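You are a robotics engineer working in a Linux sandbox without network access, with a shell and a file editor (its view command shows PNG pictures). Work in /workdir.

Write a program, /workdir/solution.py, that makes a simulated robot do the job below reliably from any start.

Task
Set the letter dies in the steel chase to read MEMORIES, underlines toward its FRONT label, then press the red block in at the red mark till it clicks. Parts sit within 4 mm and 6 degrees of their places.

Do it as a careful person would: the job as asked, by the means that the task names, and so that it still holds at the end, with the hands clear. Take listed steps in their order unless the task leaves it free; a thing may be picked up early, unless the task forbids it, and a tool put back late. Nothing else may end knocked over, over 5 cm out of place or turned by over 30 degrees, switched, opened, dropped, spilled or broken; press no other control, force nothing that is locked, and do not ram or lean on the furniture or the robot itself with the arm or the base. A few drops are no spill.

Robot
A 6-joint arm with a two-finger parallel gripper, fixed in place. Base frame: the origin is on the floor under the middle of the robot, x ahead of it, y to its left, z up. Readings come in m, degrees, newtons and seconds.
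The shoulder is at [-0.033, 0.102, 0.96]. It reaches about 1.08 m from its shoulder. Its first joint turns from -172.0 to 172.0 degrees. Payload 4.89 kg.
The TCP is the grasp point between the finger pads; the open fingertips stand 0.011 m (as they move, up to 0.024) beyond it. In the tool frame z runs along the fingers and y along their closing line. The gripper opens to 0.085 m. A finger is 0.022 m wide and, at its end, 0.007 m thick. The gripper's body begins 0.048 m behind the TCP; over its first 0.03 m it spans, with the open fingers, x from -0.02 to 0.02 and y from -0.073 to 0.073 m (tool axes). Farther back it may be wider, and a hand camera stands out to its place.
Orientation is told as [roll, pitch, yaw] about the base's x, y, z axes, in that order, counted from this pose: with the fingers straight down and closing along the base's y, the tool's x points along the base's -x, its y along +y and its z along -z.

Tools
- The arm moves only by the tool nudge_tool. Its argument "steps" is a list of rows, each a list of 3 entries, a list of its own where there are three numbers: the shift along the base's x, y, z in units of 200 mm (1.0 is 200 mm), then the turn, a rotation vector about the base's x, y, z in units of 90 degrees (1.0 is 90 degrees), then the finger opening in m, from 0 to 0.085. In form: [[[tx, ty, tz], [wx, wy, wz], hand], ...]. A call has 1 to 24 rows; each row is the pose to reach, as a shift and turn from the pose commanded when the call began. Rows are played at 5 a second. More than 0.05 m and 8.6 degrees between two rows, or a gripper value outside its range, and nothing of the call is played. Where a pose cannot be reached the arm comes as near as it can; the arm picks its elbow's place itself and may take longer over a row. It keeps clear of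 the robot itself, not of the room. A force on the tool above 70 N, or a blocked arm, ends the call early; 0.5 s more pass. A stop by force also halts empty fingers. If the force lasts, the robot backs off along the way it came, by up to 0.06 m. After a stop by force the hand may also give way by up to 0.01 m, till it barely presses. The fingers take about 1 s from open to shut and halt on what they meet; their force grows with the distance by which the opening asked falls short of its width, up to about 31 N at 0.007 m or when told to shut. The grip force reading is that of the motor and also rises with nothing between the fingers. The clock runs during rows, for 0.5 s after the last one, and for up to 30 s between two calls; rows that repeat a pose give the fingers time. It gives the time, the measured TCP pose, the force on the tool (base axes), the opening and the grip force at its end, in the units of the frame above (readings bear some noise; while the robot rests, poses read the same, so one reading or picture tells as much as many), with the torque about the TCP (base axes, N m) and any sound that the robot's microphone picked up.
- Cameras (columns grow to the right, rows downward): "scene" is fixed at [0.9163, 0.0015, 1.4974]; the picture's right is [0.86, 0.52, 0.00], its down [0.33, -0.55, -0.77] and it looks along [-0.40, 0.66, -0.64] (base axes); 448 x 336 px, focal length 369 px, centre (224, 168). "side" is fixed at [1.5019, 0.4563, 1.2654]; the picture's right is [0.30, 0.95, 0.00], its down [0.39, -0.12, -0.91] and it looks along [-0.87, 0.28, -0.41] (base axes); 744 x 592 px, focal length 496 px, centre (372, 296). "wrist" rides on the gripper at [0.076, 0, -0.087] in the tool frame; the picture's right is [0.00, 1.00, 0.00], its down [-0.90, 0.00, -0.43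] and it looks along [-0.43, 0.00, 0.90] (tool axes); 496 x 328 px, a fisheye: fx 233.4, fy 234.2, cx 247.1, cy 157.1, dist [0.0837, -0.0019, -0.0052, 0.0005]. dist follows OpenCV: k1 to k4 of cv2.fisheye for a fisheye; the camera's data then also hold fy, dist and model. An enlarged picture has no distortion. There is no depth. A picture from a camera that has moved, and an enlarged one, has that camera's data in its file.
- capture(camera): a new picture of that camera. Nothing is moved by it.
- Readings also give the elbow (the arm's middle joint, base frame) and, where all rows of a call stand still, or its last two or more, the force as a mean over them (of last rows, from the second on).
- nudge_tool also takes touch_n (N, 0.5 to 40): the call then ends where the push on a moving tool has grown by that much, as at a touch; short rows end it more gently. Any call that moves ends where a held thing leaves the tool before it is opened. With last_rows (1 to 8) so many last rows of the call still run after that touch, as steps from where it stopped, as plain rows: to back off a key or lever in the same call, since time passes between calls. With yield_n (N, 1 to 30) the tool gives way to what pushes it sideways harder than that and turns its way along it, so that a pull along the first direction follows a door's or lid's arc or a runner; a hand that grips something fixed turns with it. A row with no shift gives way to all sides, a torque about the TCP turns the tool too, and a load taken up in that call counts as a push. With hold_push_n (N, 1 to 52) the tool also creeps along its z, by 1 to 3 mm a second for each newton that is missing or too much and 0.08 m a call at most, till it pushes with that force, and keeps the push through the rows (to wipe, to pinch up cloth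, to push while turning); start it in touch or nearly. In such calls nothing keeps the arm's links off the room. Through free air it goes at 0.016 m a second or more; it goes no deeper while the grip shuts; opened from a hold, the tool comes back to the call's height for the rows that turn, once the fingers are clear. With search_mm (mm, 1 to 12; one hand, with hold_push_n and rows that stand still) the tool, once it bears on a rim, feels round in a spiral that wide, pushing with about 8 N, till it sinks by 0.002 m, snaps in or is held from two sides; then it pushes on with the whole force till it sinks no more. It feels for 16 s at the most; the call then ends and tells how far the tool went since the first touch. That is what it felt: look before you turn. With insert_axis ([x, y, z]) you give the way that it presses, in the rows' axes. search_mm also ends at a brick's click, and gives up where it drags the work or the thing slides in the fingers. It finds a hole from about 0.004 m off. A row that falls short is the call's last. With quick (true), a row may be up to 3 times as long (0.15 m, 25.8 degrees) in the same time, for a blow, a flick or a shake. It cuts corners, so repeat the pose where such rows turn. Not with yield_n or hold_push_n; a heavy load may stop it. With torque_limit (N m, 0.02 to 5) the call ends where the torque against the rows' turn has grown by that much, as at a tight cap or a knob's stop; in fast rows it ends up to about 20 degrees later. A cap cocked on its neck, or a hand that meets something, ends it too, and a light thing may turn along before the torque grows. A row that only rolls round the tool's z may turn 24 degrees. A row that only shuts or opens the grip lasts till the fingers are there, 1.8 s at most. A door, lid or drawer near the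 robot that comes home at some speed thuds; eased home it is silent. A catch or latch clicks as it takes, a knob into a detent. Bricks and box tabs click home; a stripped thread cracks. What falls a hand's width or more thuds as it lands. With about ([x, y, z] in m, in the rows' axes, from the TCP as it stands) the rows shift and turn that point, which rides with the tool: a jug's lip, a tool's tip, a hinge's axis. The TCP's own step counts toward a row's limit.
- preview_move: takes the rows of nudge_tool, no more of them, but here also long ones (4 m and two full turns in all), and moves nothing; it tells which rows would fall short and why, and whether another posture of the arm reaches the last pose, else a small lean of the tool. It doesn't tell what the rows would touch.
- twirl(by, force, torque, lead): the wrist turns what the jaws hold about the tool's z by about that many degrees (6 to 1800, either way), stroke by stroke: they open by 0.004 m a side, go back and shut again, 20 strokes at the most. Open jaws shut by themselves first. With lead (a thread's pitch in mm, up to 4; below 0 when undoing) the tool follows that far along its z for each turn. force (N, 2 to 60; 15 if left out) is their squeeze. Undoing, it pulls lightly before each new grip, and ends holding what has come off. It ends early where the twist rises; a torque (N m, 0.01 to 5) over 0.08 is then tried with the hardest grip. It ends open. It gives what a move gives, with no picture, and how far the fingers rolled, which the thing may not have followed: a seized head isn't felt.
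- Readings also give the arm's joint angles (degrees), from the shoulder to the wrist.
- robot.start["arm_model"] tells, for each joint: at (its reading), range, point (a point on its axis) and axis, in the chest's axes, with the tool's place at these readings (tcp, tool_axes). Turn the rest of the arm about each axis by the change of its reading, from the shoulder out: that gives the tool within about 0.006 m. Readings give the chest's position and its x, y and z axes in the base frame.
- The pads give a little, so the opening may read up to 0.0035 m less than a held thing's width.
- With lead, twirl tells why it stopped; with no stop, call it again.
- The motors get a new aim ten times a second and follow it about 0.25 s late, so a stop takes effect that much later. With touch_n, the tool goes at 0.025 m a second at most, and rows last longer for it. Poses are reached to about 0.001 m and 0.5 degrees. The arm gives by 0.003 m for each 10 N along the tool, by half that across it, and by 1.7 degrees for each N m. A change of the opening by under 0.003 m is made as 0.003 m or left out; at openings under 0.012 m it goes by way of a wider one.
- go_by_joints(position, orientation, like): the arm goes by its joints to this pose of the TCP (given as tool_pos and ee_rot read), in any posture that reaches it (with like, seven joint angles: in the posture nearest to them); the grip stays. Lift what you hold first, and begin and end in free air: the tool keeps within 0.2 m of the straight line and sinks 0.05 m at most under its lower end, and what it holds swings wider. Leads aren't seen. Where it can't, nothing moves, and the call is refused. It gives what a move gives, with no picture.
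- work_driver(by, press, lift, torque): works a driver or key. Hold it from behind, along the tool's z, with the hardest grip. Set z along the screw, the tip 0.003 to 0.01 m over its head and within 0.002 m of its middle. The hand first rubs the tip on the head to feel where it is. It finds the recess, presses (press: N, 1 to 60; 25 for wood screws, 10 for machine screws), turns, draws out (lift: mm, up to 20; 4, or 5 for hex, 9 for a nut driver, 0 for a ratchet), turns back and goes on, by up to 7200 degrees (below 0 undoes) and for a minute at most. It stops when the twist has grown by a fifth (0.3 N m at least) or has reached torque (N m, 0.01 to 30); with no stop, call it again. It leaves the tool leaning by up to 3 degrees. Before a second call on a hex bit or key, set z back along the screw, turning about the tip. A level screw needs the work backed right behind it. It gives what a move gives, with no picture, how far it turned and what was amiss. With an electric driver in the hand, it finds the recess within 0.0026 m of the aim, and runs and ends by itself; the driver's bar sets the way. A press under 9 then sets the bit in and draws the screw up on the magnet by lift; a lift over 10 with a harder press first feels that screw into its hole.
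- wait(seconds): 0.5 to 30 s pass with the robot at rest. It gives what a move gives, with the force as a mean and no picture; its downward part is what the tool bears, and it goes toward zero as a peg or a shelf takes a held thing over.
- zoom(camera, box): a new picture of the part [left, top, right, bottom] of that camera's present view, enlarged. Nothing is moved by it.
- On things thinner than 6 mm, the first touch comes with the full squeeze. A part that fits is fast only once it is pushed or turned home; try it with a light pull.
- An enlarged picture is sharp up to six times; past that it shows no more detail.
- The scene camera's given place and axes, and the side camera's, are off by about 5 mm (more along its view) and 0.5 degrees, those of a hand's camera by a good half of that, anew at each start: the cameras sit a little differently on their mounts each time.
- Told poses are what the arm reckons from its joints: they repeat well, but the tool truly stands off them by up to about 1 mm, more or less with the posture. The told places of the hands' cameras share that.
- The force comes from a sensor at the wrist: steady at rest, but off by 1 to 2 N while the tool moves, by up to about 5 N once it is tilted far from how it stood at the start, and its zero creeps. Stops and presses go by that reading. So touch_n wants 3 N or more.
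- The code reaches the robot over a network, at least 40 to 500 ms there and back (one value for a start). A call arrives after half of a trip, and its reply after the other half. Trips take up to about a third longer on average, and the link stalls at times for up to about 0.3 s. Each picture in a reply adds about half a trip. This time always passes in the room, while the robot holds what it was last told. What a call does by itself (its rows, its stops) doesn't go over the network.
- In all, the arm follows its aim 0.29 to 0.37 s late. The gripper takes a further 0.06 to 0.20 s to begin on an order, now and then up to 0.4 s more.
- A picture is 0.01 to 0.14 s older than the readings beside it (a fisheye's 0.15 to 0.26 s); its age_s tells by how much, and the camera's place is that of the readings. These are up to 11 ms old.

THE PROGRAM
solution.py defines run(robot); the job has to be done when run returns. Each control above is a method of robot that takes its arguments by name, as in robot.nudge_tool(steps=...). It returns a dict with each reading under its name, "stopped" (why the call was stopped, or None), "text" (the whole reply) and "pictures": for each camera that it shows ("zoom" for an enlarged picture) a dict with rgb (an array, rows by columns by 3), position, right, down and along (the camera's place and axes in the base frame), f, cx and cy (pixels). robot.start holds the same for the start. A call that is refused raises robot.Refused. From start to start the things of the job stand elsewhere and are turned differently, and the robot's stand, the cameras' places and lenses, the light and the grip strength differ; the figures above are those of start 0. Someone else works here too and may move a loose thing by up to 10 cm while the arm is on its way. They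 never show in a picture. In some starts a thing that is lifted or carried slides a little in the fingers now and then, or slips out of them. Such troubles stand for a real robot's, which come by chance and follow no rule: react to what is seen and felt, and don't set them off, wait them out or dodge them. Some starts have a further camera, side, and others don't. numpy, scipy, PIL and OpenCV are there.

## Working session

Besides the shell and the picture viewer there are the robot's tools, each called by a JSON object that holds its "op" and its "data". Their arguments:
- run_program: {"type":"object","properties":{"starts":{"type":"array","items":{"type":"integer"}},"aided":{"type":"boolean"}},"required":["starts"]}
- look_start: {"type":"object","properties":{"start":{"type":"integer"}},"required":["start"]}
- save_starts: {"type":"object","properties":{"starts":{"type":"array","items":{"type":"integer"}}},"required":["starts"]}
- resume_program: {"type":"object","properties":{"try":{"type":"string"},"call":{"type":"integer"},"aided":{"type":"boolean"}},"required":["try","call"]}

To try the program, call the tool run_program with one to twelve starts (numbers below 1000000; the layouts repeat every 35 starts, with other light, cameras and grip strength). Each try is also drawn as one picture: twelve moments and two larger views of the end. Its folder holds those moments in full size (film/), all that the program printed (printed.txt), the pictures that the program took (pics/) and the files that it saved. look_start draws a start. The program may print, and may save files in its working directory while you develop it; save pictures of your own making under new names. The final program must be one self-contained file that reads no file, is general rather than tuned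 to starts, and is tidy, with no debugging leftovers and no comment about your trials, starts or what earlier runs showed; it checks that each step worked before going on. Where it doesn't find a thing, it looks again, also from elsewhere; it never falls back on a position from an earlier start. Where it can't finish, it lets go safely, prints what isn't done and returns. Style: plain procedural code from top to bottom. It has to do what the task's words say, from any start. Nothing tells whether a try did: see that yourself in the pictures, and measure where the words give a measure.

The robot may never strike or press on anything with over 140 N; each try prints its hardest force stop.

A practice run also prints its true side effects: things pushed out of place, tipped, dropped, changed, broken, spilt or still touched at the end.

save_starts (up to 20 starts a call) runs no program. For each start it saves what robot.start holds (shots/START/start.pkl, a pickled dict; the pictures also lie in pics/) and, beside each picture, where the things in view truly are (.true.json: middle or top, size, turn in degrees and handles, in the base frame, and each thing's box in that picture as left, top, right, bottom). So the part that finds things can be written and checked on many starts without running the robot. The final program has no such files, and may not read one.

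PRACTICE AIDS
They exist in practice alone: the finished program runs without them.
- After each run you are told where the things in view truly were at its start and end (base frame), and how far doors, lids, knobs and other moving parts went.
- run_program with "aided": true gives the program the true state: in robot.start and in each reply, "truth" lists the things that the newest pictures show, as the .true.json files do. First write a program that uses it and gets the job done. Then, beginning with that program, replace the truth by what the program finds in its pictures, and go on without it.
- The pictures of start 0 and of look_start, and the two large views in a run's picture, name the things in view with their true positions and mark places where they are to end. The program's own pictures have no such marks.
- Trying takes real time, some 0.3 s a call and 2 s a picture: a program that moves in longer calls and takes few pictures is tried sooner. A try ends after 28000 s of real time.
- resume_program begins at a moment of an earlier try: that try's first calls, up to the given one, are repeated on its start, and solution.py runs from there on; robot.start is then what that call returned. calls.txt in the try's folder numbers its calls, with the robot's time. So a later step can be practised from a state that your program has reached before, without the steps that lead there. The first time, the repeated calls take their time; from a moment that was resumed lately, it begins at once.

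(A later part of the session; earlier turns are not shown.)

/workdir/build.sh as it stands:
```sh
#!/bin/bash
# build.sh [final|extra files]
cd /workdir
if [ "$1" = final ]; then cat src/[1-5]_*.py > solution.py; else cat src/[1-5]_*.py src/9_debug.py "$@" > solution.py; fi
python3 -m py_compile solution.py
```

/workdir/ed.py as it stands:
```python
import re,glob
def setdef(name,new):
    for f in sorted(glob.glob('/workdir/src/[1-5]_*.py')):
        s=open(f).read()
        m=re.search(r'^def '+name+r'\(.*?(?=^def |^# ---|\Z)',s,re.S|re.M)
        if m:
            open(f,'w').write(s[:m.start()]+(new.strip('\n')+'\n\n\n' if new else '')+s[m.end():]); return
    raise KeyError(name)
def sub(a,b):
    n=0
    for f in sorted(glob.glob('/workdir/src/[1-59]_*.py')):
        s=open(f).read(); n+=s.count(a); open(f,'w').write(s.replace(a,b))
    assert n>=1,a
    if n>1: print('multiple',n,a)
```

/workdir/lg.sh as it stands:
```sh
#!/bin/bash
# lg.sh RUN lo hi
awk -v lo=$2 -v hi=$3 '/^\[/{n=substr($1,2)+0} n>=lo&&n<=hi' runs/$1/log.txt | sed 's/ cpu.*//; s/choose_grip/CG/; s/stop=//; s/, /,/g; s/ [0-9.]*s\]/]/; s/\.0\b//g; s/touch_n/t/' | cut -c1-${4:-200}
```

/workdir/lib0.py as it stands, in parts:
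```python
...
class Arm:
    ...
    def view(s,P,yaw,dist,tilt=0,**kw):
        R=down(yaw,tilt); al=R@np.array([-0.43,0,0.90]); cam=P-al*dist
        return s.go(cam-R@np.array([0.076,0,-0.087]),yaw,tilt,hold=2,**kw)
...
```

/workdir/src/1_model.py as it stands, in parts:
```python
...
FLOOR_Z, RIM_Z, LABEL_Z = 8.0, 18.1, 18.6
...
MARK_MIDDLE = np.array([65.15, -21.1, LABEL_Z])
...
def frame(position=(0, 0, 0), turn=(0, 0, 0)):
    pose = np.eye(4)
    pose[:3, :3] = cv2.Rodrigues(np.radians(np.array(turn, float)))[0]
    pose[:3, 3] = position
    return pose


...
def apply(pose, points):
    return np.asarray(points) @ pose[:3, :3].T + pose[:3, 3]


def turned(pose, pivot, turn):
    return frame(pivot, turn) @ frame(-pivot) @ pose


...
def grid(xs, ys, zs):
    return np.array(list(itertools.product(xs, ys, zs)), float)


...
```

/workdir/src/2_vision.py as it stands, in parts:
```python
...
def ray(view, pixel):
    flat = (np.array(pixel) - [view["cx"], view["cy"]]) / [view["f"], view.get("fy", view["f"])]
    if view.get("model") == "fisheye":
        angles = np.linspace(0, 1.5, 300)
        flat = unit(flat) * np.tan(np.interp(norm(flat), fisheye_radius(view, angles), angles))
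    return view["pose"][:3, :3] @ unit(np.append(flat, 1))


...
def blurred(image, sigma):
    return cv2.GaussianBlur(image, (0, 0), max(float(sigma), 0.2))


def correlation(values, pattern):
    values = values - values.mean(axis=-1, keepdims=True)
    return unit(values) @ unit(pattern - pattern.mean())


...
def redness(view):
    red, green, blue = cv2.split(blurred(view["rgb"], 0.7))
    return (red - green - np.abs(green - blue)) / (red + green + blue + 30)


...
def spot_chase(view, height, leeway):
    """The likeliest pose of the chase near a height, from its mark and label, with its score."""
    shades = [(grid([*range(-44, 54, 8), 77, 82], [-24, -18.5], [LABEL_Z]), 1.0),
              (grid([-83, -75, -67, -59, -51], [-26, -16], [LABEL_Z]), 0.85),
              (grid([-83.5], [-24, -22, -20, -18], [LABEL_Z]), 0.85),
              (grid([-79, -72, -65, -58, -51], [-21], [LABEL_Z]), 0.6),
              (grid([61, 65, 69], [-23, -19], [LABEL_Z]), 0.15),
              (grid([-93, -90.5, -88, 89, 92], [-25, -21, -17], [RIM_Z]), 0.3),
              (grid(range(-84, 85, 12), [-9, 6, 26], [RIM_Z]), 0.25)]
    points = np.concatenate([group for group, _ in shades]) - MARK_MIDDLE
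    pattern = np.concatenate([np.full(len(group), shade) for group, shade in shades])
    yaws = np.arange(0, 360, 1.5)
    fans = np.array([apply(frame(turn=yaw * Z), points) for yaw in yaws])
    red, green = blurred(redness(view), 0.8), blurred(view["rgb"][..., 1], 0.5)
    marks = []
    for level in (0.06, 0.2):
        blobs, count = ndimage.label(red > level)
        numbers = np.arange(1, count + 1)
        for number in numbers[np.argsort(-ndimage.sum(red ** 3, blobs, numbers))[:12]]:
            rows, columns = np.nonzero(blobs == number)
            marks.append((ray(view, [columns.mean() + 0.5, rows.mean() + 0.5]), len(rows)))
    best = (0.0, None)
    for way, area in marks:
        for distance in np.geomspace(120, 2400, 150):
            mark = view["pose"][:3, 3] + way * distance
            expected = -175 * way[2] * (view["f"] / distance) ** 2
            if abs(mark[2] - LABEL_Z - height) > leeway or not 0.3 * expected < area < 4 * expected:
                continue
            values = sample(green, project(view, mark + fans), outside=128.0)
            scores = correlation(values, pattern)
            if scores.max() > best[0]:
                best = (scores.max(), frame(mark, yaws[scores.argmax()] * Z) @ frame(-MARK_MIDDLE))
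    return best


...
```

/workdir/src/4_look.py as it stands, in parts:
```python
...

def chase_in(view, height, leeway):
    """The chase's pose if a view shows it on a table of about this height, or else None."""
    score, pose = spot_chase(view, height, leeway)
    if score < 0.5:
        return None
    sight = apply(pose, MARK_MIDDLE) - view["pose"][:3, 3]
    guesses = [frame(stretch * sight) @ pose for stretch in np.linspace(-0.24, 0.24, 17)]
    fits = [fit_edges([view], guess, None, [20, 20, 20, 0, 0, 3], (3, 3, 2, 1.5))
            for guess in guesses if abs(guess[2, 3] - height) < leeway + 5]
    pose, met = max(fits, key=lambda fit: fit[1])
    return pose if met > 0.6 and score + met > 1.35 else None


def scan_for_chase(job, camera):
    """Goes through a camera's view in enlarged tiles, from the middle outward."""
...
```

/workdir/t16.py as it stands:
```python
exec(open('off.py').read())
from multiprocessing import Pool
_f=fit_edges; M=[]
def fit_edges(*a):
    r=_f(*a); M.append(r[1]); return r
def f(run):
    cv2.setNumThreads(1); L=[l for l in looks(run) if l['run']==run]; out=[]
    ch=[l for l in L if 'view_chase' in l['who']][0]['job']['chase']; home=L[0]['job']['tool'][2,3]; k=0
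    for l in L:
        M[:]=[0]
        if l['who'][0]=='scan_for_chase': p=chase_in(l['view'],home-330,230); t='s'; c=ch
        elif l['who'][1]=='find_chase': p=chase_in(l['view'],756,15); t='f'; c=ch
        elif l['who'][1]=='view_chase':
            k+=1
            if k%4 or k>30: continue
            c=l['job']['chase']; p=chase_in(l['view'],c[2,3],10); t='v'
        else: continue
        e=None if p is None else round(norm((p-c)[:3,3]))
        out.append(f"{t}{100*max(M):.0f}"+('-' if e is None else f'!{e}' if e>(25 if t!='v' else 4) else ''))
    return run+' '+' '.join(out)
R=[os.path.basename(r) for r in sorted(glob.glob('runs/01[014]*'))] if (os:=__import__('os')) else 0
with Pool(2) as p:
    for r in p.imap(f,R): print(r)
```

View /workdir/m.jpg

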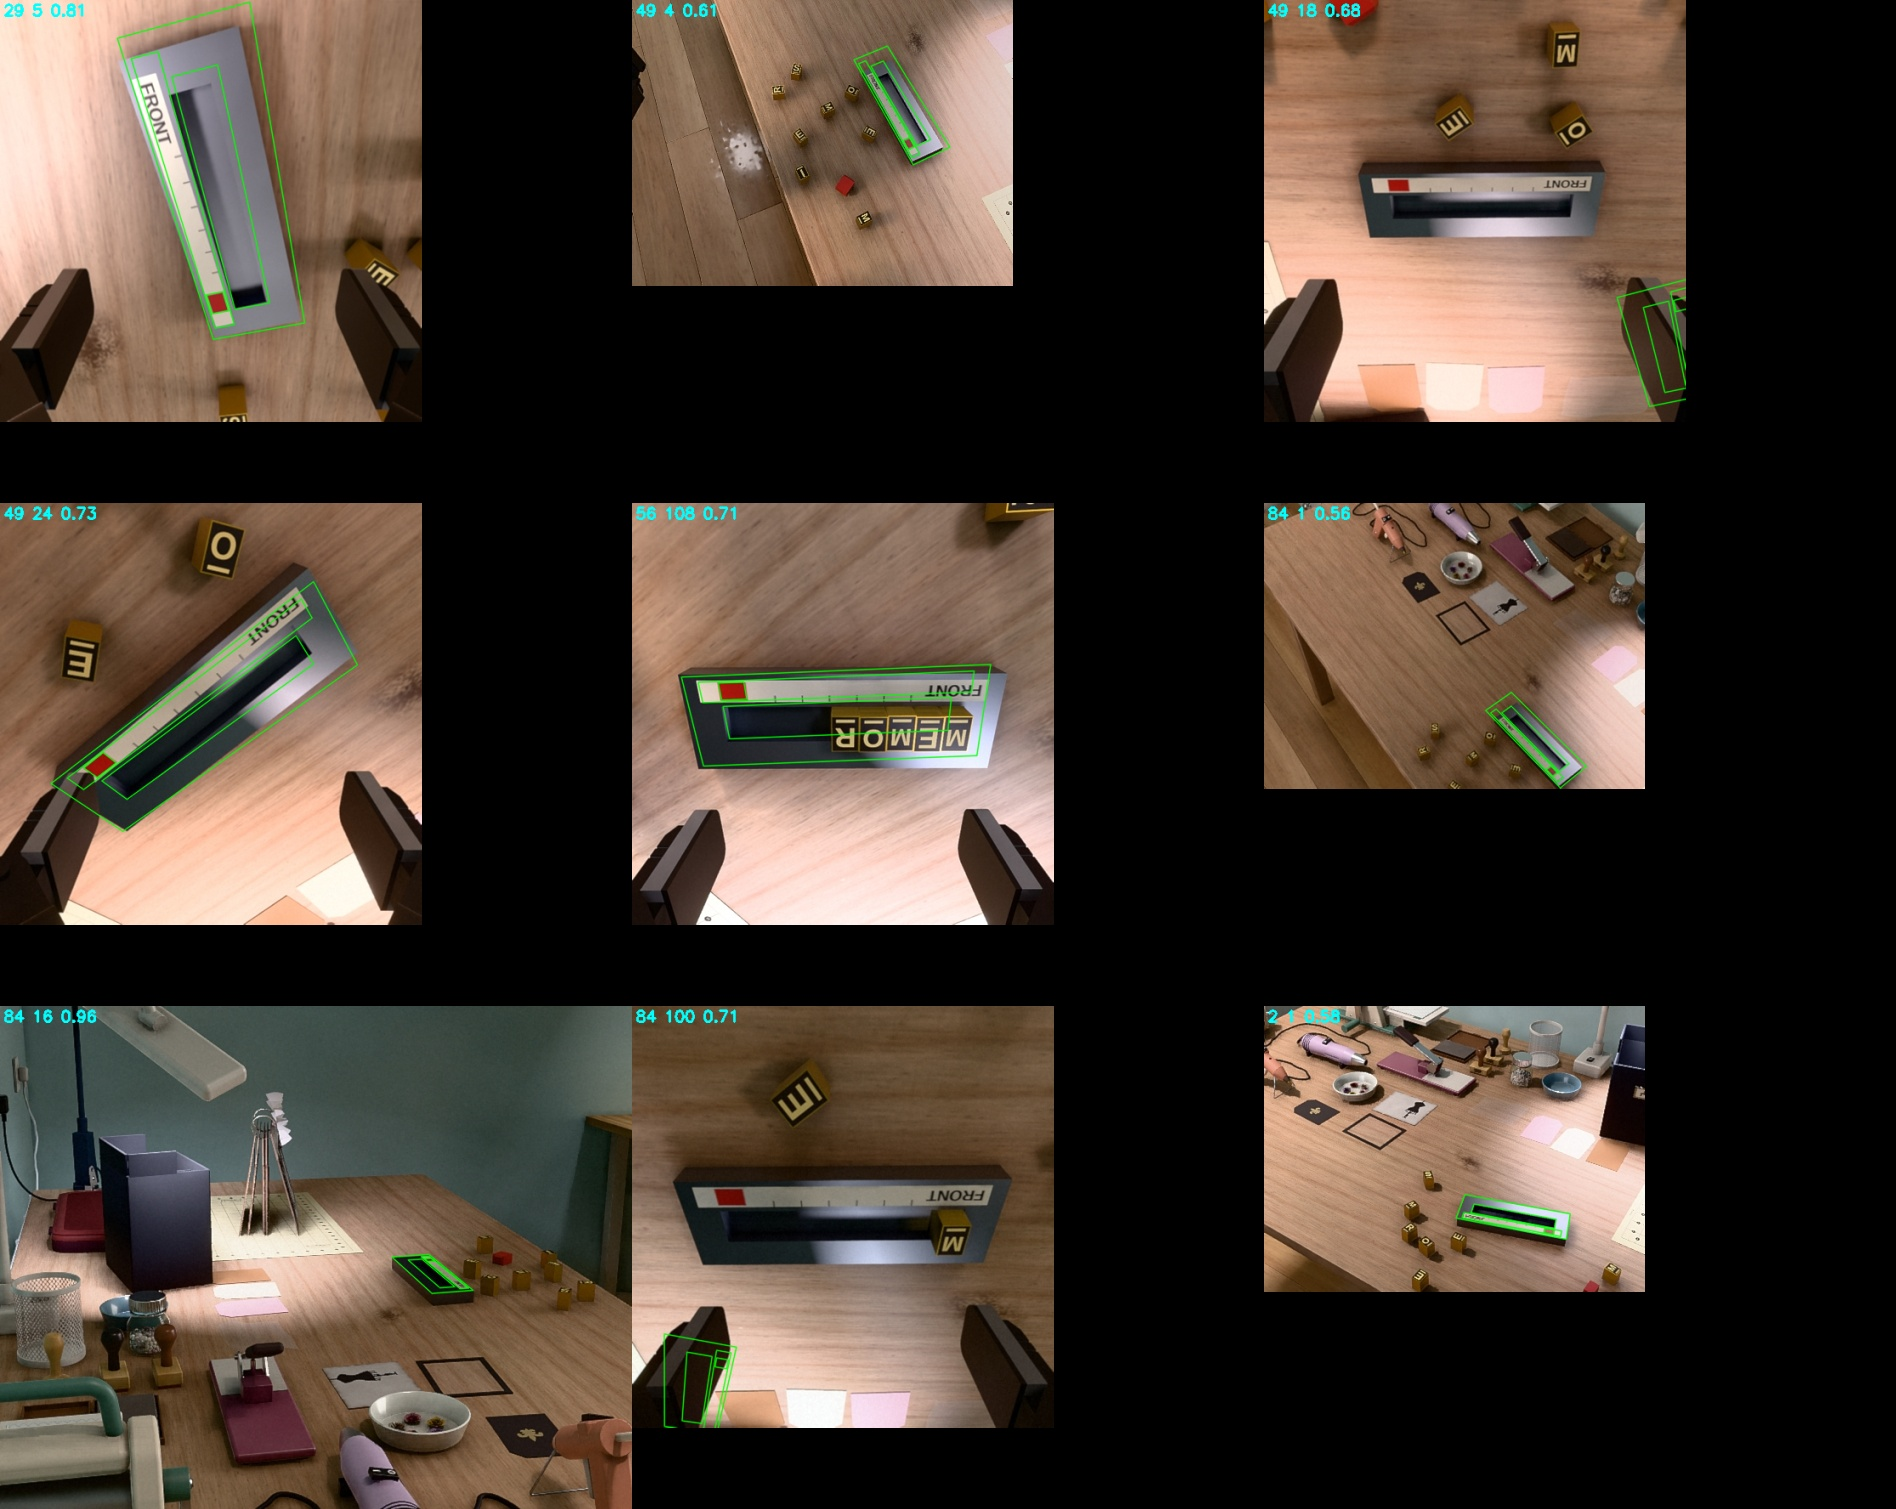

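```bash
cd /workdir && cat > e5.py <<'E'
from ed import *
sub('''(grid(range(-84, 85, 12), [-9, 6, 26], [RIM_Z]), 0.25)]''','''(grid(range(-66, 67, 12), [-30, -12, -5, 6], [RIM_Z]), 0.25)]''')
sub('''    red, green = blurred(redness(view), 0.8), blurred(view["rgb"][..., 1], 0.5)
''','''    red = blurred(redness(view), 0.8) * (view["hidden"] == 0)
    green = blurred(view["rgb"][..., 1], 0.5)
''')
sub('''            marks.append((ray(view, [columns.mean() + 0.5, rows.mean() + 0.5]), len(rows)))''',
'''            way = ray(view, [columns.mean() + 0.5, rows.mean() + 0.5])
            marks.append((way, len(rows), red[rows, columns].max()))''')
sub('for way, area in marks:','for way, area, vividness in marks:')
sub('scores = correlation(values, pattern)\n','scores = correlation(values, pattern) + min(vividness, 0.3)\n')
setdef('chase_in','''
def chase_in(view, height, leeway):
    """The chase's pose if a view shows it on a table of about this height, or else None."""
    score, pose = spot_chase(view, height, leeway)
    if score < 0.75:
        return None
    mark, fits = apply(pose, MARK_MIDDLE), []
    for stretch, yaw in itertools.product(np.linspace(-0.24, 0.24, 17), (0, 2.5, -2.5)):
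        guess = frame(stretch * (mark - view["pose"][:3, 3])) @ turned(pose, mark, yaw * Z)
        if abs(guess[2, 3] - height) < leeway + 5:
            fits.append(fit_edges([view], guess, None, [20, 20, 20, 0, 0, 3], (3, 3, 2, 1.5)))
    pose, met = max(fits, key=lambda fit: fit[1])
    return pose if met > 0.62 else None
''')
E
python3 e5.py; sed -i 's/out.append(f"{t}{100\*max(M):.0f}"/out.append(f"{t}{100*max(M):.0f}"+(f"({S[-1]:.1f})" if t=="s" or e is None else "")/; s/^def f(run):/_sp=spot_chase; S=[]\ndef spot_chase(*a):\n    r=_sp(*a); S.append(r[0]); return r\ndef f(run):/' t16.py; time python3 t16.py
```

```text
010_start11 s73(1.2) f72 f95 f85 f85 f87 v83 v81 v82 v77 v74
010_start13 s89(1.2) f82 f96 f88 f87 f86 v87 v82 v77
010_start14 s69(1.0) f85 f93 f85 f87 f92 v86 v83 v81 v79 v85 v87 v76
010_start2 s75(0.8) s74(0.8) s72(0.9) f85 f87 f88 f85 f87 v91 v86 v83
010_start29 s71(1.2) f70 f97 f72 f93 f81 v87 v87 v88
010_start33 s71(1.1) f86 f96 f87 f88 f86 v86 v83 v79
011_start0 s75(1.2) f81 f96 f86 f81 f82 v84
011_start1 s0(0.7)- s0(0.6)- s0(0.7)- s72(1.2) f85 f95 f87 f94 f86 v88
011_start13 s89(1.2) f82 f97 f88 f87 f86 v82 v82
011_start2 s75(0.8) s74(0.8) s72(0.9) f85 f88 f88 f85 f87 v87
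011_start5 s76(1.1) f82 f97 f86 f94 f87 v90
014_start46 s71(1.2) f73 f90 f85 f86 f95 v86 v82 v87 v83 v76 v73
014_start49 s0(0.6)- s0(0.7)- s0(0.7)- s74(1.0) s0(0.7)- s0(0.7)- s74(1.0) s0(0.7)- s0(0.7)- s0(0.5)- s0(0.7)- s0(0.5)- s75(1.0) s0(0.4)- s0(0.7)- s97(1.1) f80 f95 f86 f86 f93 v86 v84 v83 v79 v80 v88 v84
014_start54 s68(1.1) s68(1.0) s70(1.1) s72(1.1) f84 f92 f86 f94 f86 v93 v94 v92 v92 v88 v87
014_start56 s72(1.2) f83 f97 f83 f94 f89 v93 v92 v86
014_start81 s0(0.7)- s0(0.5)- s0(0.7)- s73(1.2) f84 f91 f85 f91 f95 v88 v89 v90 v84 v83 v84 v84
014_start84 s79(1.0) s0(0.7)- s80(1.0) s80(1.0) s0(0.7)- s0(0.6)- s80(1.0) s0(0.7)- s0(0.7)- s0(0.6)- s80(1.0) s0(0.0)- s79(1.0) s0(0.6)- s0(0.7)- s78(1.2)!42 f76 f94 f86 f89 f92 v84 v86 v81 v85 v79 v77 v77
real	1m51.538s
user	3m20.001s
sys	0m4.838s
```

```bash
cd /workdir && python3 - <<'E'
from ed import *
sub('if score < 0.75:','if score < 0.7:')
E
./build.sh; grep -n "chase_in" src/9_debug.py | cut -c1-150
```

```text
39:_wrap('chase_in',lambda a,k,r:_p(r) and f"{_p(r)} met {fit_edges([a[0]],r,None,[20,1,1,0,0,1],(1.5,))[1]:.2f}")
```

{"op": "resume_program", "data": {"try": "014_start81", "call": 135}}

```text
start 81: the program ran to its end; ended at 813 s after 205 calls; force stops 0; side effects: none; picture: runs/017_start81/film.png
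truly, at the start (base frame, m): steel chase middle [0.795, 0.627, 0.769], turned -64.0 degrees; letter die middle [0.721, 0.481, 0.773], turned -7.0 degrees; letter die middle [0.717, 0.564, 0.773], turned -97.0 degrees; letter die middle [0.569, 0.647, 0.773], turned -114.0 degrees; letter die middle [0.681, 0.595, 0.773], turned 48.0 degrees; letter die middle [0.661, 0.552, 0.773], turned -76.0 degrees; letter die middle [0.799, 0.408, 0.773], turned -112.0 degrees; letter die middle [0.775, 0.495, 0.773], turned 143.0 degrees; letter die middle [0.633, 0.651, 0.773], turned -21.0 degrees; locking block middle [0.838, 0.439, 0.768], turned -132.0 degrees
truly, at the end (base frame, m): steel chase middle [0.795, 0.627, 0.769], turned -64.0 degrees; letter die middle [0.766, 0.685, 0.781], turned -64.0 degrees; letter die middle [0.773, 0.671, 0.781], turned -64.0 degrees; letter die middle [0.78, 0.657, 0.781], turned -64.0 degrees; letter die middle [0.787, 0.642, 0.781], turned -64.0 degrees; letter die middle [0.795, 0.628, 0.781], turned -64.0 degrees; letter die middle [0.801, 0.614, 0.781], turned -64.0 degrees; letter die middle [0.809, 0.599, 0.781], turned -64.0 degrees; letter die middle [0.816, 0.585, 0.781], turned -64.0 degrees; locking block middle [0.824, 0.569, 0.781], turned 116.0 degrees; card tag middle [1.03, 0.814, 0.761], turned -48.0 degrees; card tag middle [0.981, 0.872, 0.761], turned -42.0 degrees; card tag middle [1.085, 0.763, 0.761], turned -43.0 degrees; window frame middle [0.623, 0.942, 0.761], turned -49.0 degrees; tulle piece middle [0.907, 0.962, 0.763], its own corners [[0.836, 0.969, 0.76], [0.917, 0.897, 0.76], [0.976, 0.954, 0.76], [0.895, 1.025, 0.76]], 100% lying open; window backing middle [0.701, 1.017, 0.761], turned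 -44.0 degrees
truly, parts that move: album cover turns from 0 (shut) to 255 (open) degrees: 24.8 at the start, 24.8 to 24.8 on the way, 24.8 at the end; large tulle bow knot turns from 0 (shut) to 188 (open) degrees: 0 at the start, 0 to 0 on the way, 0 at the end; striped album page turns from 0 (shut) to 255 (open) degrees: 9.3 at the start, 9.3 to 9.3 on the way, 9.3 at the end; flowered album page turns from 0 (shut) to 255 (open) degrees: 9.6 at the start, 9.6 to 9.6 on the way, 9.6 at the end; dotted album page turns from 0 (shut) to 255 (open) degrees: 2.8 at the start, 2.8 to 2.8 on the way, 2.8 at the end
194    TEXT 194 heard: snap
201 Done: the chase reads MEMORIES and the red block has clicked in.
```

```bash
cd /workdir && cp -r src src_017; ./lg.sh 017_start81 0 50 170 | grep -v "spot_chase\|search_solid" | tail -22;  ./lg.sh 017_start81 0 420 150 | grep -A1 "'t': 8" | grep -v '^--' | sed "s/check_row \[('.','[^)]*),/cr /; s/play {'t': //"
```

```text
[4] chase_in [802.2,626,752.1] [0,0,-64.2] met 0.67
[6] chase_in [796.6,628.1,749.8] [0,0,-64] met 0.77
[8] chase_in [795.5,628.3,750.6] [0,0,-64.1] met 0.83
[10] chase_in [797.3,630.6,751.5] [0,0,-63.9] met 0.74
[12] chase_in [796.4,629.9,751.4] [0,0,-64.1] met 0.84
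[14] chase_in [797.9,628.3,751.3] [0,0,-64.1] met 0.82
[14] fit_mount [-1.9,2.6,-8.5] [-0.3,0.2,0.1] [795.2,627,760.2] [0,0,-64.2] 0.93
[20] check_row [('O','[-17.2,-0,21] [0,0,0.2]'),('fallen die','[6.1,1.4,19.4] [-12.7,51.4,161]')] row 4
[24] survey [('fallen die',[799,622],97),('S',[632,651],-21),('I',[799,407],-112),('E',[775,495],144),('red block',[836,440],0)]
[34] inspect_solid fallen die [6.3,0.3,21.2] [-0.7,-49.1,-0.3]
[34] CG fallen die [798.6,621.2,781.4] [-0.7,-49.1,-64.4] -> grip [22.1,-8,19] [20.8,47.7,7.1] w29.644696874706366 o41.64469687470637 goal [40,-100,13] [0,0,-25.8]
[36] play {'t': 5} False tool [5.8,-7.9,50.4] [15.1,-1.1,4.3] F [-0.1,0.5,0.7]
[37] set_fingers 24.1
[39] measure_held [0.4,0,-31.9] [-23,-46.9,12.2]
[40] play {'t': 5} True tool [57.1,-118,35.7] [21,47.6,-18.2] F [-1.2,1.4,0.9] part [40.1,-100.4,15.4] [0.2,-0.1,-25.5]
[45] check_row [('M','[-32.8,-0.4,21] [0,0,0.2]'),('O','[-16.8,-0.5,21] [0,0,0]')] row 4
[47] CG R [722.6,546.4,773.2] [0,0,-94.7] -> grip [0,-2.4,26.5] [0,-15,90] w16 o28 goal [15.2,-0,21] [0,0,0]
[49] play {'t': 5} False tool [39.5,-102.3,39.5] [-0.2,-15,59.5] F [-0.4,1.5,0.6]
[50] set_fingers 15.8
[62] 8} False tool [17.3,-4.1,41.3] [12.8,-0.4,-0.5] F [5.3,2.1,0.1]
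[66] cr ('R','[-1,-0.1,21] [0,0,-0.3]')] row 5
[83] 8} False tool [33.2,-3.2,42] [12,-0.3,-0.1] F [6.3,1.5,0.4]
[87] cr ('I','[14.9,-0.3,21] [0,0,-0.4]')] row 6
[116] 8} False tool [49.7,-4,43.7] [12.3,0.1,-0.2] F [5.2,0.9,0.5]
[120] cr ('E','[30.9,-0.2,21] [0,0,-0.1]')] row 7
[137] 8} False tool [65.7,-2.9,43.7] [10.9,-0,0.2] F [7,0,0.8]
[141] cr ('S','[46.9,0.1,21] [0,0,0.1]')] row 8
```

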